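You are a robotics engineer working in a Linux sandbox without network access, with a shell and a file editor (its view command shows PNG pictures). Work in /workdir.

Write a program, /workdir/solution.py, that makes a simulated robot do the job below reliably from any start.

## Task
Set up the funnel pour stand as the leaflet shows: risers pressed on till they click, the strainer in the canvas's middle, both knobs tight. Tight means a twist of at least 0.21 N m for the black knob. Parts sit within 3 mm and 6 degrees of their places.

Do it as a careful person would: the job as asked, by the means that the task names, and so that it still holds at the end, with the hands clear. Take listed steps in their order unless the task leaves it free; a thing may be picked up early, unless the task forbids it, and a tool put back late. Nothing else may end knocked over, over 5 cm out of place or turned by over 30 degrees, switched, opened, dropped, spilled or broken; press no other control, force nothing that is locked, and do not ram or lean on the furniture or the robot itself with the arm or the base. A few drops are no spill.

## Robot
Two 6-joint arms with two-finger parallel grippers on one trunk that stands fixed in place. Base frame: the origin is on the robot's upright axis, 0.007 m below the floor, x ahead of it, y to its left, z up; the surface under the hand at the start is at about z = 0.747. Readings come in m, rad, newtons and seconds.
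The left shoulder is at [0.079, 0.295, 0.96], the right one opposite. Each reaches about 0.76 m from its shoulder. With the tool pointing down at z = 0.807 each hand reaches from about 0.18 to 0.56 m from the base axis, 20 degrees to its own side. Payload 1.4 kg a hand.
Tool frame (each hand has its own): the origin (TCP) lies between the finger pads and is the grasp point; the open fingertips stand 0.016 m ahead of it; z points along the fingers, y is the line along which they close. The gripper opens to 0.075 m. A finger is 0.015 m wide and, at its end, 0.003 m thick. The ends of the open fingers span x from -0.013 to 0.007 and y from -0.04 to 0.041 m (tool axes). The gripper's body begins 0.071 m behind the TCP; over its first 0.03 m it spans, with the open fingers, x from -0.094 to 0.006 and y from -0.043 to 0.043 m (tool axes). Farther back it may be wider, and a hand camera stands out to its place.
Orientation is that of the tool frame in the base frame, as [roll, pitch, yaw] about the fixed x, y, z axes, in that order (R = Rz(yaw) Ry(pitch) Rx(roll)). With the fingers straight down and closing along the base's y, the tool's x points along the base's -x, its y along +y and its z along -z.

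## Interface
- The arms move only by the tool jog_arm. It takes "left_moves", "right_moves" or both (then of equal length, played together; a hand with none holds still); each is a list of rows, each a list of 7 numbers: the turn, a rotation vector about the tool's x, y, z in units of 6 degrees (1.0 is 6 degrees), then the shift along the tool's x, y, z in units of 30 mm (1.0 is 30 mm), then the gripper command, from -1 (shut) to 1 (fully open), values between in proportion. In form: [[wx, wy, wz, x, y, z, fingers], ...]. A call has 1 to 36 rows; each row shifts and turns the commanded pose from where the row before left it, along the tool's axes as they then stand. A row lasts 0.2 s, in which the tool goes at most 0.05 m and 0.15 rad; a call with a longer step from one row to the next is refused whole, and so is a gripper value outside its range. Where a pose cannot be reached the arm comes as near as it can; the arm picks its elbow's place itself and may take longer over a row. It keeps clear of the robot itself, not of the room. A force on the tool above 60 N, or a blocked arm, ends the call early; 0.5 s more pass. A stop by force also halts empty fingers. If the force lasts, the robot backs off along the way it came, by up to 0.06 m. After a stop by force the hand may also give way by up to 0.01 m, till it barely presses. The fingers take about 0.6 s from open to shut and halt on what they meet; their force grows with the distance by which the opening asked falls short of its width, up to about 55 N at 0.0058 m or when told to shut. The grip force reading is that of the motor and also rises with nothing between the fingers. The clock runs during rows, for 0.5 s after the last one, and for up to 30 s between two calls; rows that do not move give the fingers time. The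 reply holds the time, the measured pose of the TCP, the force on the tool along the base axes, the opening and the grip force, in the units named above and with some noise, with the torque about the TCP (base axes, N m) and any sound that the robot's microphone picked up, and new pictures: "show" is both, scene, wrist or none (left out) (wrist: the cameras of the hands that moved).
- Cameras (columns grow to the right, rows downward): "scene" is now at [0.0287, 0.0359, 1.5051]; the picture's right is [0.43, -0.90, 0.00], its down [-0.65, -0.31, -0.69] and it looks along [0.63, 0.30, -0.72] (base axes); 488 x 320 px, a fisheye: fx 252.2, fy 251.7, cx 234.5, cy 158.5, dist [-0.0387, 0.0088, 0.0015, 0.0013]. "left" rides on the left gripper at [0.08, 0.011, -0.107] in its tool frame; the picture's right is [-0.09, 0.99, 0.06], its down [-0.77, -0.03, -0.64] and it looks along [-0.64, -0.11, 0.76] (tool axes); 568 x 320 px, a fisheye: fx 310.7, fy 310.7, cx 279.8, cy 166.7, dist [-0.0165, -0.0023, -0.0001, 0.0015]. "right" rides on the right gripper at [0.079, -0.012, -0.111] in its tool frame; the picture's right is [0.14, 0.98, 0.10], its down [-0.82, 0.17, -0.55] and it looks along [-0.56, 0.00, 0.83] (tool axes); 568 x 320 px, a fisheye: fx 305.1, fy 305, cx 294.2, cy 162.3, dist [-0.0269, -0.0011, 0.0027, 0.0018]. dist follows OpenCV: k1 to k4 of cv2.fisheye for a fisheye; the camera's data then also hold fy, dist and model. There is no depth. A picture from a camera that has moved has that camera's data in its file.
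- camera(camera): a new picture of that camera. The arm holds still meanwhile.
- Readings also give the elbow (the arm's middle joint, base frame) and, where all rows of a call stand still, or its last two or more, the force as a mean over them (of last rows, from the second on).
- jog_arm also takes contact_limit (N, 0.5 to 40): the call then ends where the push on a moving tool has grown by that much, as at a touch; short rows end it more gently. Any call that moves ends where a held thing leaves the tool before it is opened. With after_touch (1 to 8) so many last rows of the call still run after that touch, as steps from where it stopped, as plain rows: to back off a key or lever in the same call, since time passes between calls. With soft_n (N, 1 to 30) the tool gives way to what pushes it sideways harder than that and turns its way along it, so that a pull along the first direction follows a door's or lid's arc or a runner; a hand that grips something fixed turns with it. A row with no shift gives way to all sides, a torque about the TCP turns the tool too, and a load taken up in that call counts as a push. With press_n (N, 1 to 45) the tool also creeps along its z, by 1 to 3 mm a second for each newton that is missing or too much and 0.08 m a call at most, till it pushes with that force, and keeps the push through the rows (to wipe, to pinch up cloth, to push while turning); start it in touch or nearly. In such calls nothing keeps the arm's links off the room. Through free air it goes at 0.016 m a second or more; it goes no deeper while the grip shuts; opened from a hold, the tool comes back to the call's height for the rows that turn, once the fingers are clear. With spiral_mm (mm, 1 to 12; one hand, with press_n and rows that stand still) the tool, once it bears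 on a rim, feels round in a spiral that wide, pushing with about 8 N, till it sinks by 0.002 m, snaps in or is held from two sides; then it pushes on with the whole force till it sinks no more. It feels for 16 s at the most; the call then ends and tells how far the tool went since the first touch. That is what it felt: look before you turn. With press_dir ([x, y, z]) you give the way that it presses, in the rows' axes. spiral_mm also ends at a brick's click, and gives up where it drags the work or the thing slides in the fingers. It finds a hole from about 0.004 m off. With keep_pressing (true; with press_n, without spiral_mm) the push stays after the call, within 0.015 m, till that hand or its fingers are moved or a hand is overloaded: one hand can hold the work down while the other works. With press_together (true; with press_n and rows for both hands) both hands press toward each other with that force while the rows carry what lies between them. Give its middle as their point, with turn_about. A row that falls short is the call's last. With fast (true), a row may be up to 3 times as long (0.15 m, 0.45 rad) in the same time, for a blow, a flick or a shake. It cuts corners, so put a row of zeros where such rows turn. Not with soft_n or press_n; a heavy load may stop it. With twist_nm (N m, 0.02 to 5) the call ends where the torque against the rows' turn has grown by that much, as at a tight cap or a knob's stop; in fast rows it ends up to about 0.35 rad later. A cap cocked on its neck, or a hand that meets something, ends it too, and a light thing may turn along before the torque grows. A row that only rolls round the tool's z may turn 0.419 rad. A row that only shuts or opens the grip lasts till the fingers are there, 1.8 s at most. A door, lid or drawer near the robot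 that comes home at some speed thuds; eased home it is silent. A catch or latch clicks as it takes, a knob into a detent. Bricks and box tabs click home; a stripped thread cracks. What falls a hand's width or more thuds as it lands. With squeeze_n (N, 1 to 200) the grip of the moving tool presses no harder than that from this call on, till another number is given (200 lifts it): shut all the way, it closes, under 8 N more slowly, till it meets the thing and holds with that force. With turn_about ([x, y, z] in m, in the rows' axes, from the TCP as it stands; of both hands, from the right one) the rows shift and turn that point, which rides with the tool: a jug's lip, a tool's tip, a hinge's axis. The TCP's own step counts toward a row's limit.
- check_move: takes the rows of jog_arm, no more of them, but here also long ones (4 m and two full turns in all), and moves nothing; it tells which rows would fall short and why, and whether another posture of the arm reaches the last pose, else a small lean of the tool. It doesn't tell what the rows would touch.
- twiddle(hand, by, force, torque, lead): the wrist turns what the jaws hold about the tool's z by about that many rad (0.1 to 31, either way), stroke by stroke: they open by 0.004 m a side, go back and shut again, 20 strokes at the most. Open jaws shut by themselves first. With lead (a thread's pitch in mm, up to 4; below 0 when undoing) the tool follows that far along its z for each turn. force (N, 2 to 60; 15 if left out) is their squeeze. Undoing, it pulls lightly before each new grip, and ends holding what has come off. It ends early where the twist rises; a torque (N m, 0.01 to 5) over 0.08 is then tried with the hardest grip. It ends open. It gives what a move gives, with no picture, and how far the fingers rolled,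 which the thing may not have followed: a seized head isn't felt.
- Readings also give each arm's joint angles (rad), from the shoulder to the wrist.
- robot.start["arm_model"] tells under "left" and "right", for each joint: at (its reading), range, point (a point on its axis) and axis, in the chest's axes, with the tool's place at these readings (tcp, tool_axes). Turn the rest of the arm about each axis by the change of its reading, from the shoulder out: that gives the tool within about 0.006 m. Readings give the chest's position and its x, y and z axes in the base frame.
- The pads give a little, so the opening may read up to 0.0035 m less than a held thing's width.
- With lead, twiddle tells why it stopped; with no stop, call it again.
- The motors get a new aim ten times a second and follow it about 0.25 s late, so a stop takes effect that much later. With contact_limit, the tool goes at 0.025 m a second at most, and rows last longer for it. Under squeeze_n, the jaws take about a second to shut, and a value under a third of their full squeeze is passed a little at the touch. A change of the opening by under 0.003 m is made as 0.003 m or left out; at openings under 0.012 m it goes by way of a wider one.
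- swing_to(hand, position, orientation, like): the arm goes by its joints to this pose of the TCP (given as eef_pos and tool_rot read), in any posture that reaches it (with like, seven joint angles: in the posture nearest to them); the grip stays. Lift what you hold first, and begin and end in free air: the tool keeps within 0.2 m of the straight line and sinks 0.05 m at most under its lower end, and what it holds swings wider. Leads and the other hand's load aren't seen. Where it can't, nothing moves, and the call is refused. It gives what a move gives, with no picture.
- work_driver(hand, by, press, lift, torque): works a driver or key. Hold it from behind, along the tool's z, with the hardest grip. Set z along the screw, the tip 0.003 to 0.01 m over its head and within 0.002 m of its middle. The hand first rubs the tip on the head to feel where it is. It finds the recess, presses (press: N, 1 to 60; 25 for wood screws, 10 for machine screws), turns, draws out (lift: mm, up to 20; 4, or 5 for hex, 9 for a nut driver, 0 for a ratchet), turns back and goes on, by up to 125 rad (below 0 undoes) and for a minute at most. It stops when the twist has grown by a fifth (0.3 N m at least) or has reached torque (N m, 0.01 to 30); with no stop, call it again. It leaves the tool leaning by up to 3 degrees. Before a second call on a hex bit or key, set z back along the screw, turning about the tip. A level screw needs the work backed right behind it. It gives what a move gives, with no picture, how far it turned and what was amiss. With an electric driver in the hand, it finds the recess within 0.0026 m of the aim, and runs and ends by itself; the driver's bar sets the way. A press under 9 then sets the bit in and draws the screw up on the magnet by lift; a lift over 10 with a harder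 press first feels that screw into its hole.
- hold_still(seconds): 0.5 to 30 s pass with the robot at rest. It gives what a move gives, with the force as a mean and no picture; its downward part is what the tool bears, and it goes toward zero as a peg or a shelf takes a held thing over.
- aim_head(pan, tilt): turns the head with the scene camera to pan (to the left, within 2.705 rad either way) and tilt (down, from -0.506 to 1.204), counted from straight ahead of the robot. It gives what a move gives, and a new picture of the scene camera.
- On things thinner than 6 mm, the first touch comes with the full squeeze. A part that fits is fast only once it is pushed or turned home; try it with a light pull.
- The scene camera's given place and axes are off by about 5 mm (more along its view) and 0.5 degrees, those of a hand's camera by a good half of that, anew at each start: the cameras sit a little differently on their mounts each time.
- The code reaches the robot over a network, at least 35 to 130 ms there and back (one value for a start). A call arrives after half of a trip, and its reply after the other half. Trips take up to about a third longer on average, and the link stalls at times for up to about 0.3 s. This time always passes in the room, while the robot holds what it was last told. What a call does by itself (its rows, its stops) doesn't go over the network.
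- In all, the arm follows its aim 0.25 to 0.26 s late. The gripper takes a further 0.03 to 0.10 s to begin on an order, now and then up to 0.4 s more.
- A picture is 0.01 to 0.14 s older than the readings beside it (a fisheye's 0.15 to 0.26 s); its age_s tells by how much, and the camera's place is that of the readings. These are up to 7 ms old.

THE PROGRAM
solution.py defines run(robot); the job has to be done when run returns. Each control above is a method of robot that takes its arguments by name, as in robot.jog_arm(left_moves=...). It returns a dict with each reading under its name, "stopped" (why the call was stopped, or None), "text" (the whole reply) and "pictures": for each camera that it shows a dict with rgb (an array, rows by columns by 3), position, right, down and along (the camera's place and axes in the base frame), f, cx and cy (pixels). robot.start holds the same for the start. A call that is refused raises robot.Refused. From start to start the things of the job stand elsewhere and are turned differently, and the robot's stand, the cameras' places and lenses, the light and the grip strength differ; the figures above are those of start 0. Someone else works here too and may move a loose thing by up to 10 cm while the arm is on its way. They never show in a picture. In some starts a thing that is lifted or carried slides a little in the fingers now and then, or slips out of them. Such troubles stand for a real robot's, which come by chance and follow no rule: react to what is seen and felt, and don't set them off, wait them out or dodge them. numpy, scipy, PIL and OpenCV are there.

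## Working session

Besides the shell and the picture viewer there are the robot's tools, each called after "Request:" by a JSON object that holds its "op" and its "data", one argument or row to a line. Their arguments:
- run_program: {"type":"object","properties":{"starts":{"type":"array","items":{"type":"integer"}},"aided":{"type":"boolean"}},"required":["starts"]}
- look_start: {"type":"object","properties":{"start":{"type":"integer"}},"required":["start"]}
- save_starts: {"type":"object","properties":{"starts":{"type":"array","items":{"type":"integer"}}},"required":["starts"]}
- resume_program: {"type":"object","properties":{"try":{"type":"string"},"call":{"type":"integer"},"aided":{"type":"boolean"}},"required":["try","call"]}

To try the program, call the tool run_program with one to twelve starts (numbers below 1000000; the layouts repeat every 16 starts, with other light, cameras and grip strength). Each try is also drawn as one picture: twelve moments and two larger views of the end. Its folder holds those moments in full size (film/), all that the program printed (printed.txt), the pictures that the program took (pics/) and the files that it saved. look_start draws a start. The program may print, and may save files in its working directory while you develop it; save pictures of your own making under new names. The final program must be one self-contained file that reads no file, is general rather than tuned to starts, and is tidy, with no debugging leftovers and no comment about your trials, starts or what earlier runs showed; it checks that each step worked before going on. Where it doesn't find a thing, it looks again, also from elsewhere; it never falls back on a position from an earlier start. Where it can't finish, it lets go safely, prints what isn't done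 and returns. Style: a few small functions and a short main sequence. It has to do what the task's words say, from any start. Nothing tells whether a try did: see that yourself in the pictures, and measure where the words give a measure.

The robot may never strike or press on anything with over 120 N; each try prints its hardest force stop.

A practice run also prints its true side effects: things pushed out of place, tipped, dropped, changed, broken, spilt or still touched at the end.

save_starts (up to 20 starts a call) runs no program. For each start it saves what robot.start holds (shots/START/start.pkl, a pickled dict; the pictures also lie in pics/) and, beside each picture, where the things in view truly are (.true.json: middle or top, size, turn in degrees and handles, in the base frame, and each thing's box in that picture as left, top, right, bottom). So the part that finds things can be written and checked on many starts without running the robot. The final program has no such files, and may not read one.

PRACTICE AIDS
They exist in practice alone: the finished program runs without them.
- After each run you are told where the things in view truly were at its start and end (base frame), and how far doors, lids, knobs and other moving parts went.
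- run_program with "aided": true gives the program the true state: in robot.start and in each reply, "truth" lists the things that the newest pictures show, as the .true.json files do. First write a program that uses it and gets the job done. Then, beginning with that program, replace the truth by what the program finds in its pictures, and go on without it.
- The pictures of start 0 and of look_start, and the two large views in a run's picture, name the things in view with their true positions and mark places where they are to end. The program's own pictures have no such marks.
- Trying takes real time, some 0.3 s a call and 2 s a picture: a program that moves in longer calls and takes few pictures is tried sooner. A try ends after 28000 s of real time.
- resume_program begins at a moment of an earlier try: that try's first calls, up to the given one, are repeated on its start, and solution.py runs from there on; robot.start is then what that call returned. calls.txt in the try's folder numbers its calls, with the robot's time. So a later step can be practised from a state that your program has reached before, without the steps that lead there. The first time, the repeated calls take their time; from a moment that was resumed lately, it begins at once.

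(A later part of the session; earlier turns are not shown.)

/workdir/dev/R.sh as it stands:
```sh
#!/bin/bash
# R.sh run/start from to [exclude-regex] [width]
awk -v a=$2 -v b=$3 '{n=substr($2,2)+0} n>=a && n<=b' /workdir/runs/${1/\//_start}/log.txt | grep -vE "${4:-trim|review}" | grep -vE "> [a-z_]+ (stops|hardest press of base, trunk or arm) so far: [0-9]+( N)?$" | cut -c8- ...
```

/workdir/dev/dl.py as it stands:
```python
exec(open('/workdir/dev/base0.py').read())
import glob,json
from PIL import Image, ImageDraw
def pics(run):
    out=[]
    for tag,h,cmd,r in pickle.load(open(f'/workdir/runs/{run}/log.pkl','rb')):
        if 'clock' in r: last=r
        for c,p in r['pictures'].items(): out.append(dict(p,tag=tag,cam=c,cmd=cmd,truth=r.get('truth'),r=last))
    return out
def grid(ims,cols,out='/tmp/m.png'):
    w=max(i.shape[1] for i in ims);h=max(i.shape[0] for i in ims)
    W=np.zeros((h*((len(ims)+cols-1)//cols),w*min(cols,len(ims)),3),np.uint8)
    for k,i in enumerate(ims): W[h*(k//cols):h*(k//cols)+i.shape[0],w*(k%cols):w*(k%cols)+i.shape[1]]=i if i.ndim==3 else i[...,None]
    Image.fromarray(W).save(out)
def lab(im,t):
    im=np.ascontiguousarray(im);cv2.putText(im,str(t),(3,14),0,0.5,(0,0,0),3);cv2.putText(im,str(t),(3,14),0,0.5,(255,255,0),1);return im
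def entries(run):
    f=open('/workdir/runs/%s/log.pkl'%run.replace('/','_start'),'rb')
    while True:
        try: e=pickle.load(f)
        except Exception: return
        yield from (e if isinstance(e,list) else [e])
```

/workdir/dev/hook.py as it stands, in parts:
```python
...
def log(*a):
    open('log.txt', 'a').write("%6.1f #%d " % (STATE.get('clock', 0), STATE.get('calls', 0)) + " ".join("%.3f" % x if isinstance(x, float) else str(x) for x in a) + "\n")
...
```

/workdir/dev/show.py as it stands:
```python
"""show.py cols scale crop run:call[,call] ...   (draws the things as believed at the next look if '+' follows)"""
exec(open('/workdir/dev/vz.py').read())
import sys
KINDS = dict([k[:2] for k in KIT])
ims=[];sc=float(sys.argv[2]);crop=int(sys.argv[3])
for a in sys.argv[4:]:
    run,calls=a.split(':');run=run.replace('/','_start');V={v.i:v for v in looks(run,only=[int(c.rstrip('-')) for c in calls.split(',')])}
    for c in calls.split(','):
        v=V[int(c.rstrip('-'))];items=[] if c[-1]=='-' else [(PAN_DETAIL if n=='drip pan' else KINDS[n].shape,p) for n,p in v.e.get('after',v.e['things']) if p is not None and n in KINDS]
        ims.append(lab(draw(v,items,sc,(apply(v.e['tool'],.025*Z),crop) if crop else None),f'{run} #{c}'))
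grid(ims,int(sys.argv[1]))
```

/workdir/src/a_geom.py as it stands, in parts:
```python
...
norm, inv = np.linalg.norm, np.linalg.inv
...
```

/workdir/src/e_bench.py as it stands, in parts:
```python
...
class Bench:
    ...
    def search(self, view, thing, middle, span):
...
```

```bash
cd /workdir && dev/R.sh 056/2 1815 1935 "review|cross|anchor|trim|hold|side|hunt" 190; echo ======;  dev/R.sh 056/28 1645 2030 "review|cross|anchor|trim|hold|side|hunt|refit|table|at grasp" 200
```

```text
#1817 locate purple funnel 0.526 (([1.3, 0.6, -0. ]), ([-0., 0., 1.]))
#1817 plan purple funnel take [0. 3.9] put [6.1 8.4] total 7.303 spot 0 arm 0 grip 24 1.208 [0.1 0.9 -0.5] [0.7 -0.5 -0.5] [0.6 -0. 0.9]
#1820 refit purple funnel 0.621 [1.8 4.7 -3.1 5.7 1.9 -2.4]
#1823 refit purple funnel 0.592 [-0.4 0.7 -1.5 3.5 -0.5 36.1]
#1833 at grasp [0.9 0.4 -1.5 -8.7 23.2 -0.8]
#1834 gripped 0.046 0.045
#1836 plan purple funnel take [0. inf] put [6.1 8.4] total 7.435 spot 0 arm 0 grip 33 0.000 [0.3 0.8 -0.5] [0.7 -0.5 -0.5] [0.6 -0. 0.9]
#1839 watch 2 0 10.441 10.441 0.738
#1843 line [6.7 0.2 49.9 -11.2 5.8 9.8]
#1853 line [-2.8 -2.8 27.8 66.9 -39. -3.7]
#1858 line [1.2 4.5 42.9 13.2 10.3 -11.3]
#1862 line [-0.2 -1.3 37.1 -11.6 -1.7 6.2]
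#1873 felt [0. 0. 0.] [-0.8 -1.8 20.1 -3.1 -10.8 -4.1] TRUE [-53.2 5.1 143. ] tilt 13 yaw 164 ERR [-3.9 -6.9 -3.9]
#1875 tapped [0. 0. 0.] [-1.9 -3.6 19.8 30.2 -30.6 -3.5] TRUE [-53.2 5.1 143. ] tilt 13 yaw 164 ERR [-5.7 -9.7 -4.3]
#1892 felt [0. 0. 0.] [0.6 -1.4 20.1 10.4 7.1 -11.1] TRUE [-47.3 8.4 143. ] tilt 13 yaw 164 ERR [-7.9 -10.1 -3.9]
#1894 tapped [0. 0. 0.] [2.5 0.1 20. 55. -18.7 -11.9] TRUE [-47.3 8.4 143. ] tilt 13 yaw 164 ERR [-6.8 -10.1 -4.1]
#1926 felt [1.5 0.8 0. ] [1.6 -3. 4.6 10.5 -27.3 0.4] TRUE [-46.4 9.4 142. ] tilt 24 yaw 163 ERR [-8.9 -12.8 -18.5]
#1926 tapped [1.5 0.8 0. ] [1.6 -3. 4.6 10.5 -27.3 0.4] TRUE [-46.4 9.4 142. ] tilt 24 yaw 163 ERR [-8.9 -12.8 -18.5]
#1934 check purple funnel 0.077 0.231 15.765 [-8.5 12.9 -1.8 3.5 5.5 -24.8] TRUE [-46.7 -37.7 56. ] tilt 180 yaw 28 ERR [-9. 37.1 64.1]
======
#1647 locate purple funnel 0.470 (([-64.6, 20.1, -17.4]), ([0.9, -0.3, 0.3]))
#1650 locate purple funnel 0.479 (([-2.5, 2. , 0.1]), ([0.9, -0.2, 0.3]))
#1650 plan purple funnel take [0. inf] put [1.9 3.6] total 8.085 spot 16 arm 0 grip 7 0.004 [-0.1 0. -1. ] [-0. -0.1 -1. ] [0.4 -0.3 0.8]
#1660 gripped 0.046 0.044
#1662 plan purple funnel take [0. inf] put [1.9 3.6] total 8.083 spot 16 arm 0 grip 33 0.000 [-0. 0. -1.] [0. -0.1 -1. ] [0.4 -0.3 0.8]
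#1680 locate purple funnel 0.433 (([15.2, -8.8, 11.2]), ([0.3, 0.9, 0.3]))
#1680 plan purple funnel take [0. inf] put [1.9 3.6] total 2.839 spot 0 arm 0 grip 23 0.722 [-0.3 -0.2 -0.9] [0.7 -0.4 -0.6] [0.6 -0. 0.9]
#1701 gripped 0.046 0.046
#1703 plan purple funnel take [0. inf] put [1.9 3.6] total 2.072 spot 0 arm 0 grip 33 0.000 [-0.1 -0.3 -0.9] [0.7 -0.4 -0.6] [0.6 -0. 0.9]
#1706 watch 4 0 9.850 9.850 0.768
#1710 line [1.6 2.8 47.4 -10.9 -4.6 4.8]
#1717 line [-2.8 -0.3 31.8 14.2 -33. -5.6]
#1729 tapped [0. 0. 0.] [-0.1 0.9 23.9 -13.8 -28.8 -14.5] TRUE [-60. 2. 143.] tilt 5 yaw 114 ERR [2.9 -0.6 -0.1]
#1743 tapped [0. 0. 0.] [0.4 0.8 24. -3.9 -42. -11.7] TRUE [-62. -0. 143.] tilt 6 yaw 114 ERR [5. 0.9 -0.1]
#1759 tapped [1.5 0.8 0. ] [-3.4 3.9 24.1 -18.1 -16.6 -9.3] TRUE [-65. 3. 143.] tilt 8 yaw 114 ERR [5. 1.5 0.1]
#1784 felt [-1.5 -0.8 0. ] [0.9 0.4 20.7 -13.2 -35.2 -10.4] TRUE [-60. 1. 143.] tilt 11 yaw 111 ERR [3.7 -0.1 -3.3]
#1786 tapped [-1.5 -0.8 0. ] [4. 7.5 13.5 -9.2 -42.7 -12.6] TRUE [-60. 1. 143.] tilt 11 yaw 111 ERR [6.6 6.8 -10.6]
#1794 check purple funnel 0.070 0.167 15.972 [-7. 13.3 -0.4 0.7 -5.4 -34.1] TRUE [47. 134. -18.] tilt 71 yaw 111 ERR [-102.9 -132.1 135.5]
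#1797 check purple funnel 0.103 0.161 20.544 [-19.5 -1.3 -0.3 11.7 -8.2 -16. ] TRUE [47. 134. -18.] tilt 71 yaw 111 ERR [-106.9 -134.9 135.6]
#1800 check purple funnel 0.076 0.198 12.721 [-12. 2.2 -0.1 -2.1 -2.7 13.2] TRUE [47. 134. -18.] tilt 71 yaw 111 ERR [-104.9 -134.1 135.3]
#1805 stand 0.516 0.512 [-4.8 7.7 6.5 -4.4 -4.4 14.1] False
#1808 locate purple funnel 0.324 (([102.2, -98.3, -80.1]), ([-0.5, -0.8, 0.3]))
#1811 locate purple funnel 0.484 (([35.6, -12.3, -55.4]), ([-0.5, -0.8, 0.3]))
#1811 TIGHT 3.975 (7, 2, np.float64(0.005563853423084553), np.int64(60), 63)
#1814 locate purple funnel 0.493 (([-2.2, 9.2, 0.1]), ([-0.5, -0.8, 0.3]))
#1814 rake -1.014 0 [0.6 0.4 -0.7] [-0.1 -0.8 -0.6] [0.3 1.2 0.8 0.2 1.3 -0.9]
#1814 TIGHT 4.580 (7, 5, np.float64(-0.0016845017243610743), np.int64(105), 106)
#1833 raked TRUE [51. 130. -18.] tilt 71 yaw 115 ERR [1.6 -23.8 0.8]
#1836 locate purple funnel 0.526 (([26.4, -1.4, 0. ]), ([-0.4, -0.8, 0.3]))
#1836 rake -2.167 0 [0.6 0.4 -0.7] [-0.1 -0.8 -0.6] [0.3 1.2 0.9 0.2 1.3 -0.9]
#1857 raked TRUE [59. 122. -18.] tilt 71 yaw 133 ERR [-0.3 -24.6 1.6]
#1857 TIGHT 2.126 (5, 0, np.float64(0.004474690981001108), np.int64(2), 49)
#1860 locate purple funnel 0.512 (([25.8, -1.6, -0.9]), ([-0.1, -0.9, 0.3]))
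#1860 plan purple funnel take [11.9 inf] put [1.8 3.7] total 21.609 spot 141 arm 0 grip 33 11.929 [0.4 0.6 -0.7] [0.4 0.7 -0.6] [0.5 -0.3 0.8]
#1878 gripped 0.057 0.050
#1878 SETBACK purple funnel the fingers missed the purple funnel
#1884 stand 0.511 0.511 [-5.1 7.2 6.6 0. -2.1 9.2] False
#1887 locate purple funnel 0.519 (([-4. , 10.3, -1.4]), ([-0.3, -0.9, 0.3]))
#1887 rake -2.070 0 [0.6 0.4 -0.7] [-0.1 -0.8 -0.6] [0.3 1.2 0.9 0.3 1.3 -0.9]
#1912 raked TRUE [61. 112. -18.] tilt 71 yaw 110 ERR [-6.6 -14.6 3. ]
#1912 TIGHT 3.155 (5, 0, np.float64(0.000266211441365502), np.int64(0), 48)
#1915 locate purple funnel 0.466 (([14.5, -7.4, -2.3]), ([0.2, -0.9, 0.3]))
#1915 rake 1.470 0 [0.6 0.3 -0.8] [-0.2 -0.9 -0.5] [0.3 1.2 0.8 0.4 1.4 -0.9]
#1942 raked TRUE [80. 110. -18.] tilt 71 yaw 128 ERR [-10.4 -27.8 2.4]
#1942 TIGHT 5.489 (5, 0, np.float64(-0.002941096874850651), np.int64(1), 47)
#1945 locate purple funnel 0.402 (([23. , -12.9, 6.9]), ([0.3, -0.9, 0.3]))
#1945 rake 3.817 0 [0.5 0.1 -0.9] [-0.2 1. -0. ] [0.2 1.2 0.8 0.6 1.5 1.5]
#1969 raked TRUE [88. 110. -18.] tilt 71 yaw 160 ERR [0.7 -26.3 2.6]
#1969 TIGHT 3.628 (7, 2, np.float64(0.0005346399519290859), np.int64(0), 63)
#1972 locate purple funnel 0.369 (([16.3, -6.5, 6.8]), ([0.3, -0.9, 0.3]))
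#1972 plan purple funnel take [8.7 inf] put [1.8 3.7] total 16.910 spot 40 arm 0 grip 34 8.741 [0.2 0.4 -0.9] [-0.2 -0.3 -0.9] [0.4 -0.4 0.8]
#1972 TIGHT 7.641 (0, 0, np.float64(0.0022182448242631936), np.int64(10), 23)
#1990 gripped 0.051 0.046
#1992 plan purple funnel take [0. inf] put [1.8 3.7] total 8.230 spot 40 arm 0 grip 33 0.000 [0.4 0.5 -0.8] [-0.2 -0.4 -0.9] [0.4 -0.4 0.8]
#2010 locate purple funnel 0.500 (([12.1, -2.4, 5.7]), ([0.2, 0.9, 0.3]))
#2010 plan purple funnel take [0.1 inf] put [1.8 3.7] total 3.694 spot 0 arm 0 grip 23 1.659 [-0.1 -0.3 -0.9] [0.7 -0.4 -0.6] [0.6 -0. 0.9]
#2020 gripped 0.046 0.045
#2022 plan purple funnel take [0. inf] put [1.8 3.7] total 2.095 spot 0 arm 0 grip 33 0.000 [-0. -0.3 -0.9] [0.7 -0.4 -0.6] [0.6 -0. 0.9]
#2025 watch 4 0 9.945 9.945 0.769
#2029 SETBACK purple funnel the stand isn't where it was seen
```

```bash
cd /workdir && dev/R.sh 056/28 1703 1746 "review|trim|plan" 210 | sed -E 's/ yaw [-0-9]+//'; echo; dev/R.sh 056/2 1836 1876 "review|trim|plan" 210 | sed -E 's/ yaw [-0-9]+//'; python3 dev/show.py 2 1.3 0 056/28:1716,1717 056/2:1861,1862 2>&1 | tail -3
```

```text
#1703 hold 0.573 [1.6 -0.2 1.3 4.9 26.1 6.7]
#1703 SNAP holding purple funnel
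#1706 watch 4 0 9.850 9.850 0.768
#1709 anchor 0.523 [-0.1 5.1 -7.1 5.3 -5. -2. ]
#1709 side 0.421 [-4.2 -3.3 6.2 1.3 11.6 1.4]
#1709 cross [-53.4 3.5 166.2] [0.9 0. -0.4] 0.000 TRUE [-57. 4. 165.] tilt 6 ERR [3.5 -0.5 1.2]
#1710 hold 0.614 [-1.5 0. 2.8 -3.1 -7.4 -3.8]
#1710 anchor 0.567 [0.9 -0.5 1.5 4.2 5.8 6.5]
#1710 cross [-53.9 2.9 161.6] [0.1 0.1 -1. ] 0.851 TRUE [-57. 4. 165.] tilt 6 ERR [2.4 -0.8 1.4]
#1710 line [1.6 2.8 47.4 -10.9 -4.6 4.8]
#1716 anchor 0.522 [2.1 4. -4.7 5.6 -5.2 -1.5]
#1716 side 0.390 [-4.4 -1.9 3.5 0.3 5.5 0.4]
#1716 cross [-55. -0.2 149.1] [0.9 0. -0.5] 0.000 TRUE [-63. -0. 149.] tilt 5 ERR [7.4 0. 0.1]
#1717 hold 0.610 [0.5 -0. 2. -0.9 25.3 -1.8]
#1717 anchor 0.557 [0. -3.7 2.9 2.2 6.6 2.6]
#1717 cross [-58.1 0.5 145.2] [0.1 0.2 -1. ] 0.681 TRUE [-63. -0. 149.] tilt 5 ERR [3.2 -0.8 1.8]
#1717 line [-2.8 -0.3 31.8 14.2 -33. -5.6]
#1729 tapped [0. 0. 0.] [-0.1 0.9 23.9 -13.8 -28.8 -14.5] TRUE [-60. 2. 143.] tilt 5 ERR [2.9 -0.6 -0.1]
#1731 anchor 0.514 [0. 7.3 -3.2 4.7 -6.3 0.4]
#1731 side 0.325 [-3.9 -0.7 2. 1.1 12.4 1.3]
#1731 cross [-49.6 -1.5 142.8] [0.9 0. -0.5] 0.000 TRUE [-59. -0. 143.] tilt 4 ERR [7.9 -0.5 -0.3]
#1732 hold 0.654 [-0.7 0.6 4.6 8.5 31.1 10.1]
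#1732 anchor 0.572 [-1.5 -3.8 3.9 2.3 5.5 5. ]
#1732 cross [-51.5 1.6 135.3] [0.2 0.1 -1. ] 2.929 TRUE [-59. -0. 143.] tilt 4 ERR [4.5 -0.6 1.3]
#1743 tapped [0. 0. 0.] [0.4 0.8 24. -3.9 -42. -11.7] TRUE [-62. -0. 143.] tilt 6 ERR [5. 0.9 -0.1]
#1745 anchor 0.522 [-1.3 6.6 -0. 5.1 -6.5 1.5]
#1745 side 0.369 [-3.1 0.9 -0.6 0.5 6.1 0.6]
#1745 cross [-51.3 -2.1 142.2] [0.9 0. -0.5] 0.000 TRUE [-62. -1. 143.] tilt 5 ERR [9.2 -0.2 -0.8]
#1746 hold 0.681 [1.4 0. 1.1 -1.2 27.6 -0.9]
#1746 anchor 0.570 [-2.7 -3.6 6.8 1.5 3.8 3.2]
#1746 cross [-54.2 1.7 135.6] [0.2 0.1 -1. ] 4.108 TRUE [-62. -1. 143.] tilt 5 ERR [4.6 0.5 1.2]

#1836 hold 0.645 [-1.6 0.3 -0.1 2.8 5.1 6.8]
#1836 SNAP holding purple funnel
#1839 watch 2 0 10.441 10.441 0.738
#1842 anchor 0.536 [-2.9 -2. -3. 1.9 5.5 -2.1]
#1842 side 0.449 [-1.2 0.1 -0.1 -0.1 -7.1 -0.2]
#1842 cross [-52.4 0.7 167.5] [-0.9 -0.1 -0.4] 0.000 TRUE [-47.1 1.4 168. ] tilt 0 ERR [-5.3 -1.1 -0.5]
#1843 hold 0.583 [0.8 0.1 2.1 4.8 24.8 4.7]
#1843 anchor 0.579 [-0.4 -2.5 3.5 4.5 -2.1 3.2]
#1843 cross [-50.3 -1.6 163.9] [-0.2 -0.2 -1. ] 1.251 TRUE [-47.1 1.4 168. ] tilt 0 ERR [-2. -0.8 0.9]
#1843 line [6.7 0.2 49.9 -11.2 5.8 9.8]
#1852 anchor 0.533 [-2.6 4.7 0.6 2.2 4.9 -0. ]
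#1852 side 0.331 [-1.4 -1.5 2.3 -0.2 -1.1 -0.3]
#1852 cross [-58.4 -4.4 147.4] [-0.9 -0.1 -0.4] 0.000 TRUE [-55.1 3.1 151. ] tilt 14 ERR [-3.5 -7.9 -3.6]
#1853 hold 0.466 [-1.9 0.2 0.6 1. -63.8 1.6]
#1853 anchor 0.578 [2.4 1.4 3.9 -0.1 -4.9 3.3]
#1853 cross [-59.8 -2. 141.6] [-0.2 -0.2 -1. ] 3.318 TRUE [-55.1 3.1 151. ] tilt 14 ERR [-4.9 -8.1 -4.3]
#1853 line [-2.8 -2.8 27.8 66.9 -39. -3.7]
#1857 anchor 0.538 [-0.2 0.8 -0.8 2.3 5.8 1. ]
#1857 side 0.322 [1.5 2.5 -2.3 0.6 1.6 1. ]
#1857 cross [-58.7 3.8 160.4] [-0.9 -0.1 -0.4] 0.000 TRUE [-49.4 11.3 164. ] tilt 9 ERR [-8.9 -7.7 -3.6]
#1858 hold 0.490 [-0.6 0.1 0.1 -0.4 -8.9 -1.6]
#1858 anchor 0.552 [-2.2 -2. 4.8 1.3 8.6 1.2]
#1858 cross [-56.4 3.3 155. ] [-0.3 -0.2 -0.9] 1.240 TRUE [-49.4 11.3 164. ] tilt 9 ERR [-5.1 -7.2 -2.1]
#1858 line [1.2 4.5 42.9 13.2 10.3 -11.3]
#1861 anchor 0.532 [-4. 2.5 4.1 2.5 5.1 -1. ]
#1861 side 0.354 [1.8 2.3 -2.5 0.4 3.4 0.7]
#1861 cross [-59.1 -1.7 155. ] [-0.9 -0.1 -0.4] 0.000 TRUE [-51.2 6.2 159. ] tilt 9 ERR [-7.8 -7.4 -4. ]
#1862 hold 0.481 [-0.2 0.1 0.1 0.3 -3.4 -0.4]
#1862 anchor 0.553 [-2.7 -1.1 5.5 2.7 8.6 3.1]
#1862 cross [-57.6 -2.8 149.5] [-0.2 -0.2 -0.9] 1.022 TRUE [-51.2 6.2 159. ] tilt 9 ERR [-5. -7.1 -2.9]
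#1862 line [-0.2 -1.3 37.1 -11.6 -1.7 6.2]
#1873 felt [0. 0. 0.] [-0.8 -1.8 20.1 -3.1 -10.8 -4.1] TRUE [-53.2 5.1 143. ] tilt 13 ERR [-3.9 -6.9 -3.9]
#1874 anchor 0.542 [-4. 2.6 4.4 2.6 -0.2 0.3]
#1874 side 0.351 [2.3 2.1 -2.1 0.2 3.4 0.3]
#1874 cross [-60.3 -4.3 137.9] [-0.9 -0.1 -0.5] 0.000 TRUE [-53.2 5.1 143. ] tilt 13 ERR [-7.4 -9.2 -5.1]
#1875 hold 0.423 [-1.9 -0. 0.1 1.3 -43.3 -0.3]
#1875 anchor 0.562 [-2.4 -0.3 5.1 0.5 5.1 6. ]
#1875 cross [-59.5 -4.9 131.2] [-0.2 -0.2 -0.9] 1.507 TRUE [-53.2 5.1 143. ] tilt 13 ERR [-5.7 -9.7 -4.3]
#1875 tapped [0. 0. 0.] [-1.9 -3.6 19.8 30.2 -30.6 -3.5] TRUE [-53.2 5.1 143. ] tilt 13 ERR [-5.7 -9.7 -4.3]
```

View /tmp/m.png

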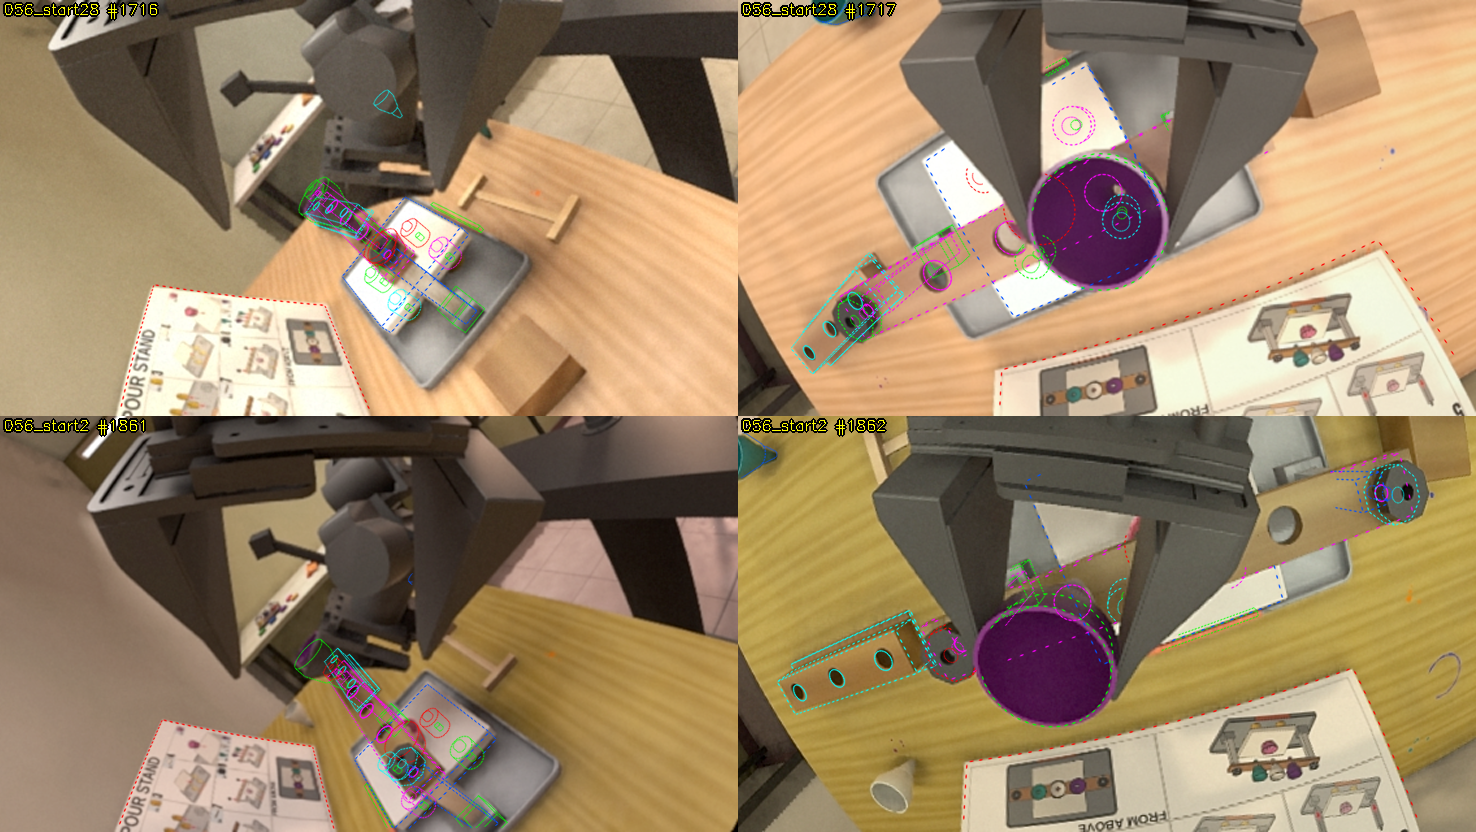

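```bash
cd /workdir && python3 - <<'E'
import re,glob,numpy as np
rows=[]
for f in sorted(glob.glob('/workdir/runs/05[2-9]_start*/log.txt')):
    cur=None
    for l in open(f):
        l=l.replace('[ ','[').replace('[ ','[')
        m=re.search(r'plan (\w+) funnel .* grip (\d+) \S+ \[.*?\] \[(.*?)\]',l)
        if m:
            if int(m.group(2))<33: g=-120+7.5*int(m.group(2))
            cur=[g,f[14:-8].replace('_start','/'),m.group(1)[0]]
        elif ' plan ' in l: cur=None
        if cur is None: continue
        m=re.search(r'watch (\d+) \d+ (\S+)',l)
        if m: cur.append('w%s/%.0f'%(m.group(1),float(m.group(2))))
        m=re.search(r'tapped .*?\] \[(.*?)\] TRUE \[(.*?)\] tilt (\d+)',l)
        if m: cur.append('%.0f|%.0f,t%s'%(float(m.group(1).split()[2]),float(m.group(2).split()[2])-119,m.group(3)))
        if 'DONE' in l or ' check ' in l and len(cur)>3: rows.append(cur);cur=None
import itertools
for g,rs in itertools.groupby(sorted(rows),key=lambda r:r[0]): print(g,'; '.join(' '.join(r[1:]) for r in rs))
E
```

```text
Traceback (most recent call last):
  File "<stdin>", line 10, in <module>
NameError: name 'g' is not defined
```

```bash
cd /workdir && cat > dev/fun.py <<'E'
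import re,glob,numpy as np,sys
rows=[]
for f in sorted(glob.glob('/workdir/runs/%s_start*/log.txt'%sys.argv[1])):
    cur=None
    for l in open(f):
        l=re.sub(r'\[ +','[',l)
        m=re.search(r'plan (\w+) funnel .* grip (\d+) \S+ \[.*?\] \[(.*?)\]',l)
        if m:
            g=-float(m.group(3).split()[2])
            cur=[g,f[14:-8].replace('_start','/')[1:],m.group(1)[0]]
        elif ' plan ' in l: cur=None
        if cur is None: continue
        m=re.search(r'watch (\d+) \d+ (\S+)',l)
        if m: cur.append('w%.0f'%(float(m.group(2))))
        m=re.search(r'tapped .*?\] \[(.*?)\] TRUE \[(.*?)\] tilt (\d+)',l)
        if m: cur.append('%.0f|%.0f,t%s'%(float(m.group(1).split()[2]),float(m.group(2).split()[2])-119,m.group(3)))
        if 'DONE' in l or ' check ' in l and len(cur)>3: rows.append(cur);cur=None
import itertools
for g,rs in itertools.groupby(sorted(rows),key=lambda r:r[0]): print(g,'; '.join(' '.join(r[1:]) for r in rs))
E
python3 dev/fun.py '05[2-9]'
```

```text
0.5 56/2 p w10 20|24,t13 20|24,t13 5|23,t24
0.6 55/9 w w4 -1|-3,t1; 56/28 p w10 24|24,t5 24|24,t6 24|24,t8 14|24,t11
0.7 52/10 p w9; 55/12 p w3 3|-4,t2; 55/3 p w2 11|8,t2; 55/5 p w2 -0|-3,t2; 55/9 t w3 -2|-3,t0; 56/14 t w2 -2|-4,t1; 56/7 t w3 -2|-4,t2
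0.8 52/0 p w3; 52/10 w w3; 52/15 p w3; 52/15 t w3; 52/15 w w3; 55/12 t w3 -1|-4,t0; 55/12 w w3 -3|-3,t4; 55/3 w w3 -2|-4,t2; 55/5 w w3 -4|-3,t4; 55/8 t w2 0|-4,t2; 55/9 p w3 -3|-3,t2; 56/1 p w16 -2|-4,t2; 56/11 p w3 -2|-4,t0; 56/16 p w3 0|-4,t3; 56/31 p w9 1|-4,t1; 56/31 w w3 -3|-3,t2; 56/7 p w4 -3|-4,t1; 56/7 w w3 -3|-4,t1
0.9 52/0 t w7; 52/0 w w8; 55/5 t w4 -3|-4,t0; 55/8 p w4 -2|-4,t2; 55/8 w w3 -3|-4,t0; 56/1 t w3 0|-3,t3; 56/1 w w4 -2|-4,t0; 56/11 t w4 -2|-3,t2; 56/11 w w3 -1|-4,t0; 56/13 p w6 -0|-3,t4; 56/13 p w7 -2|-4,t1; 56/13 t w4 -1|-4,t0; 56/13 w w4 -2|-4,t0; 56/14 p w3 -2|-4,t1; 56/14 w w4 -2|-4,t1; 56/16 t w7 2|-4,t0; 56/16 w w7 -2|-4,t0; 56/22 p w3 -2|-3,t1; 56/31 t w3 0|-3,t4
1.0 55/3 p w4 -2|-4,t0; 55/3 t w5 -1|-3,t4; 56/22 t w4 -2|-4,t0; 56/22 w w7 -1|-3,t0
```

```bash
cd /workdir && cat > dev/pan.py <<'E'
exec(open('/workdir/dev/vz.py').read())
import sys
for run in sys.argv[1:]:
  last=None;print('==',run)
  for e in entries(run):
    for t in e['r'].get('truth') or []:
        if t['name']=='drip pan':
            c=np.array([*t['centre'],t['yaw']*.002,t['tilt']*.002])
            if last is not None and norm(c-last)>.0045: print(e['i'],e['n'],[k for k in e['k'] if 'moves' in k],t['centre'],t['yaw'],t['tilt']);last=c
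            if last is None: last=c
E
python3 dev/pan.py 056_start28 | head -20; dev/R.sh 056/28 2022 2029 "review|trim|plan" 200; dev/R.sh 056/2 1935 2018 "review|trim|plan|anchor" 150 | head -24
```

```text
== 056_start28
1970 jog_arm ['right_moves'] [0.516, -0.115, 0.782] -105.0 6
#2022 hold 0.646 [1.4 -0.2 -2.4 2.9 -0.8 4.6]
#2022 SNAP holding purple funnel
#2025 watch 4 0 9.945 9.945 0.769
#2028 anchor 0.225 [-21. -5.5 0.9 -1.6 -1.5 -73.2]
#2028 side 0.419 [-5. -2.4 4.5 0.7 6.1 0.8]
#2029 hold 0.582 [-2.1 -0.2 1. -3.1 -31.1 -3. ]
#2029 anchor 0.150 [-11.1 -21.8 0.5 0.8 -1.2 39. ]
#2029 SETBACK purple funnel the stand isn't where it was seen
#1938 check purple funnel 0.084 0.187 12.081 [-11. 4. -0.5 -1.7 -1.8 -11.1] TRUE [-46.7 -37.7 56. ] tilt 180 yaw 28 ERR [-11.1 35.9 65.3]
#1942 check purple funnel 0.113 0.163 9.090 [1.4 8.6 1.4 2.3 -5. 18.5] TRUE [-46.7 -37.7 56. ] tilt 180 yaw 28 ERR [-9.6 37.3 65.3]
#1947 stand 0.517 0.517 [-0. 0. 0.3 -1.3 -4.9 -16. ] False
#1950 locate purple funnel 0.179 (([49.2, -0.2, -81.2]), ([-0.6, 0.7, 0.3]))
#1954 locate purple funnel 0.110 (([14.7, 15.1, -81.2]), ([0.9, -0.3, 0.3]))
#1957 hunt purple funnel [0.6 0. 0.7] 0.103 [0.5 -0. 0.8]
#1960 hunt purple funnel [0.6 -0.2 0.7] 0.071 [0.6 -0.2 0.8]
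#1963 hunt purple funnel [0.3 0. 0.7] 0.099 [0.4 -0. 0.8]
#1966 hunt purple funnel [0.3 -0.2 0.7] 0.087 [0.2 -0.3 0.8]
#1969 hunt purple funnel [0.6 0.3 0.7] 0.078 [0.6 0.2 0.8]
#1974 hunt purple funnel [0.6 -0.4 0.7] 0.141 [0.7 -0.3 0.7]
#1977 hunt purple funnel [0.3 0.3 0.7] 0.106 [0.3 0.1 0.8]
#1980 hunt purple funnel [0.3 -0.4 0.7] 0.116 [0.3 -0.4 0.8]
#1983 locate purple funnel 0.129 (([138.9, 71.3, -17.3]), ([0.9, 0.2, 0.3]))
#1987 locate purple funnel 0.150 (([122. , 75.8, -17.2]), ([0.9, 0.2, 0.3]))
#1990 hunt purple funnel [0.6 -0.4 0.7] 0.080 [0.7 -0.2 0.8]
#1993 hunt purple funnel [0.6 -0.2 0.7] 0.090 [0.5 -0.1 0.7]
#1997 hunt purple funnel [0.6 0. 0.7] 0.143 [0.7 -0. 0.8]
#2000 hunt purple funnel [0.3 -0.4 0.7] 0.087 [0.3 -0.3 0.8]
#2003 hunt purple funnel [0.3 -0.2 0.7] 0.195 [0.3 -0.3 0.7]
#2006 hunt purple funnel [0.3 0. 0.7] 0.126 [0.5 0. 0.8]
#2009 hunt purple funnel [0.6 0.3 0.7] 0.120 [0.6 0.1 0.8]
#2012 hunt purple funnel [0.3 0.3 0.7] 0.111 [0.3 0.1 0.8]
#2015 locate purple funnel 0.076 (([3.5, 5.4, -0. ]), ([-0., -0., 1.]))
```

```bash
cd /workdir && python3 dev/show.py 3 0.9 0 056/2:1950,1954,1957 056/4:584,590,595 2>&1 | tail -3; sed -n 84,227p src/b_view.py
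```

```text
    def __init__(self, view, shape, pose, reach):
        self.view = view
        self.points, self.uv, self.normals, self.length = view.outline(shape, pose)
        steps = np.arange(-reach - 1, reach + 2)
        e = np.zeros((0, len(steps)))
        if len(self.uv):
            e = view.edginess(self.uv[:, None] + self.normals[:, None] * steps[:, None], self.normals)
        before, here, after = e[:, :-2], e[:, 1:-1], e[:, 2:]
        self.strength = np.where((here >= before) & (here > after), np.maximum(here - 0.12, 0), 0)
        self.offsets = steps[1:-1] + np.clip((after - before) / (4 * here - 2 * before - 2 * after + 1e-6), -0.5, 0.5)

    def travel(self, local_pose):
        return ((self.view.pixels(apply(local_pose, self.points)) - self.uv) * self.normals).sum(axis=1)

    def match(self, travel, width):
        """For each sample: how far off its likeliest edge lies (pixels), and that edge's weight."""
        miss = self.offsets - travel[:, None]
        weight = self.strength * np.exp(-0.5 * (miss / width) ** 2)
        rows, best = np.arange(len(miss)), weight.argmax(axis=1)
        return miss[rows, best], weight[rows, best]


def fit(views, shape, pose, slack, prior=None, widths=(5, 2.5, 1.3)):
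    """Fits a shape's edges to pictures. slack is the prior pose's uncertainty: three shifts and three turns, or six such steps.

    Returns the pose, a score from 0 to 1 and the information matrix that the pictures gave."""
    prior = pose if prior is None else prior
    stiffness = inv(slack.T @ slack if np.ndim(slack) == 2 else np.diag(np.square(slack)))
    for width in widths:
        found = [Edges(view, shape, pose, int(2 * width + 2)) for view in views]
        for _ in range(4):
            info, pull, score, total = np.zeros((6, 6)), np.zeros(6), 0.0, 10.0
            trials = [pose] + [nudged(pose, 1e-5 * e) for e in np.eye(6)]
            for edges in found:
                back = inv(edges.view.pose)
                travel = np.array([edges.travel(back @ T) for T in trials])
                slope = (travel[1:] - travel[0]) / 1e-5
                miss, weight = edges.match(travel[0], width)
                weighted = slope * weight * edges.length / (6 * width ** 2)
                info, pull = info + weighted @ slope.T, pull + weighted @ miss
                score, total = score + weight @ edges.length, total + edges.length.sum()
            pose = nudged(pose, np.linalg.solve(info + stiffness, pull + stiffness @ gap(pose, prior)))
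    return pose, score / total, info


def slide(view, shape, pose, reach, count=1):
    """The best shifts of the shape's outline over the picture, as turns about the camera."""
    _, uv, normals, length = view.outline(shape, pose)
    if len(uv) < 8:
        return [np.eye(4)]
    keep = slice(None, None, 1 + len(uv) // 200)
    uv, normals, length = uv[keep], normals[keep], length[keep]
    eye, rays = view.pose[:3, 3], view.rays(uv)
    middle = unit(rays.mean(axis=0))
    first = unit(np.cross(middle, view.pose[:3, 0]))
    axes = np.array([first, np.cross(middle, first)]) / view.focal[0]
    flow = np.stack([view.project(eye + rays + np.cross(axis, rays)) - uv for axis in axes], axis=1)
    steps = np.arange(-(reach // 2), reach // 2 + 1) * 2.0
    grid = np.stack(np.meshgrid(steps, steps), axis=-1).reshape(-1, 2)
    score = (length @ view.edginess(uv[:, None] + grid @ flow, normals)).reshape(len(steps), -1).astype(np.float32)
    peaks = np.where(score >= cv2.dilate(score, np.ones((5, 5))), score, 0).ravel()
    return [shift(eye) @ turn(grid[i] @ axes) @ shift(-eye) for i in np.argsort(-peaks)[:count]]


def likeness(view, colour, table, points):
    """From 0 to 1: how much the picture at these points has a colour (low and high tints) and not the table's."""
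    seen = tint(view.sample(view.rgb, view.project(points)))
    relative = seen - table[2] * Z
    alike = np.exp(-0.5 * (((relative - relative.clip(*colour)) / [0.08, 0.1, 0.15]) ** 2).sum(axis=-1))
    if colour is not WOOD:
        alike *= 1 - np.exp(-0.5 * (((seen - table) / [0.08, 0.1, 0.4]) ** 2).sum(axis=-1))
    return np.where(view.shows(points.reshape(-1, 3)).reshape(alike.shape), alike, 0.1).astype(np.float32)


def sweep(view, shape, poses, span, coloured):
    """Slides a shape's outline at each pose over a top view of the table. Returns the best matches as (score, pose)."""
    eye = view.pose[:3, 3]
    middle = np.r_[poses[0][:2, 3], apply(poses[0], shape.points)[:, 2].mean()]
    cell = max(0.8 * norm(middle - eye) / view.focal[0], min(shape.radius / 22, 0.004))
    (nx, ny), rim = (np.array(span) / cell).astype(int), int(1.8 * shape.radius / cell)
    plane = middle + np.moveaxis(np.mgrid[-nx - rim:nx + rim + 1, -ny - rim:ny + rim + 1, 0:1][..., 0], 0, -1) * cell
    shown = view.shows(plane.reshape(-1, 3)).reshape(plane.shape[:2])
    gy, gx = gradients(view.sample(cv2.GaussianBlur(view.rgb, (0, 0), 0.4 * cell * view.focal[0] / norm(middle - eye)), view.project(plane)))
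    edges = [np.where(shown, edginess(gx, gy, *np.float32([np.sin(a), -np.cos(a)])), 0.2) for a in np.arange(12) * np.pi / 12]
    alike, scores = coloured(plane), []
    for pose in poses:
        index = shape.outline(apply(inv(pose), eye))
        ends = apply(pose, shape.points[index] + np.multiply.outer([-0.5, 0.5], shape.tangents[index])) - eye
        a, b = (ends * (middle[2] - eye[2]) / ends[..., 2:] + eye - middle)[..., :2] / cell
        length = np.cumsum(norm(b - a, axis=1))
        even = np.searchsorted(length, np.linspace(0, length[-1], 64))
        places, ways = ((a + b)[even] / 2).clip(-rim, rim), np.round(np.arctan2(*(b - a)[even].T[::-1]) * 12 / np.pi).astype(int) % 12
        inside = 0.55 * places[::4] + 0.45 * places.mean(axis=0)
        outline = sum(edges[k][i:i + 2 * nx + 1, j:j + 2 * ny + 1] for k, (i, j) in zip(ways, places.round().astype(int) + rim))
        colour = sum(alike[i:i + 2 * nx + 1, j:j + 2 * ny + 1] for i, j in inside.round().astype(int) + rim)
        scores.append(outline * np.sqrt(colour))
    scores = np.array(scores)
    peaks = np.argwhere(scores >= np.maximum(maximum_filter(scores, 7, mode="wrap"), 0.7 * scores.max()))
    peaks = peaks[np.argsort(-scores[tuple(peaks.T)])[:5]]
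    return [(scores[k, i, j], shift((i - nx) * cell, (j - ny) * cell, 0) @ poses[k]) for k, i, j in peaks]


def search(view, thing, centre, span):
    """The likeliest resting pose of a thing within span (x, y) of a point on the table, and its score."""
    kind, best = thing.kind, (0.0, None)
    around = centre + np.mgrid[-1:1:15j, -1:1:15j, 0:1].reshape(3, -1).T * (np.r_[span, 0] + kind.shape.radius)
    around = around[view.shows(around)]
    if len(around) < 10:
        return best
    coloured = partial(likeness, view, thing.colour, np.median(tint(view.sample(view.rgb, view.project(around))), axis=0))
    matches = []
    for rest in kind.rests:
        yaws = np.arange(0, 360 // kind.sides if abs(rest[2, 2]) > 0.99 else 360, 7.5 if kind.shape.radius < 0.1 else 3) * DEG
        odds = 1.0 if rest is kind.rests[0] else 0.88
        matches += [(odds * score, odds, pose) for score, pose in sweep(view, kind.shape, shift(centre) @ spin(Z, yaws) @ rest, span, coloured)]
    for _, odds, start in sorted(matches, key=lambda match: -match[0])[:7]:
        if kind.shape.half[2] * norm(start[:2, 3] - centre[:2]) > 2 * MM * (view.pose[2, 3] - centre[2]):  # a tall thing looks different there
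            start = sweep(view, kind.shape, start[None], (0.02, 0.02), coloured)[0][1]
        pose, score, _ = fit([view], kind.shape, start, RESTING, widths=(3, 2, 1.3))
        inside = apply(pose, 0.55 * kind.shape.points + 0.45 * kind.shape.points.mean(axis=0))
        best = max(best, (odds * score * np.sqrt(coloured(inside).mean()), pose), key=lambda found: found[0])
    return best


def stud_first(view, thing, pose):
    """Turns a post's pose end for end where the picture shows its stud at the other end."""
    def evidence(pose):
        stud = apply(pose, np.outer([0.133, 0.136, 0.139], Z))
        sight, before = unit(view.pose[:3, 3] - stud[1]), 0 if thing.pose is None else 0.04 * thing.pose[:3, 2] @ pose[:3, 2]
        if not (view.shows(stud).all() and -0.55 < sight @ pose[:3, 2] < 0.7):
            return before
        across = np.outer([-0.008, 0, 0.008], unit(np.cross(sight, pose[:3, 2])))
        left, middle, right = tint(view.sample(view.rgb, view.project(stud + across[:, None]))).mean(axis=1) * [2, 1.5, 1]
        return before + min(norm(middle - left), norm(middle - right)) - 0.22

    return max(pose, pose @ shift(POST_LENGTH * MM * Z) @ spin(X, np.pi), key=evidence) if thing.kind is POST else pose


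def track(view, shape, pose, slack, reach, spread=(0, 0, 0, 0, 0, 0)):
    """Fits a shape that lies within reach pixels of a pose, or of poses spread around it. Returns pose and score."""
    starts = [nudged(pose, np.array(step)) for step in itertools.product(*({-s, 0, s} for s in spread))]
    fits = [fit([view], shape, move @ start, slack, start)[:2]
            for start in starts for move in [np.eye(4), *slide(view, shape, start, reach, 2)]]
    return max(fits, key=lambda found: found[1])
```

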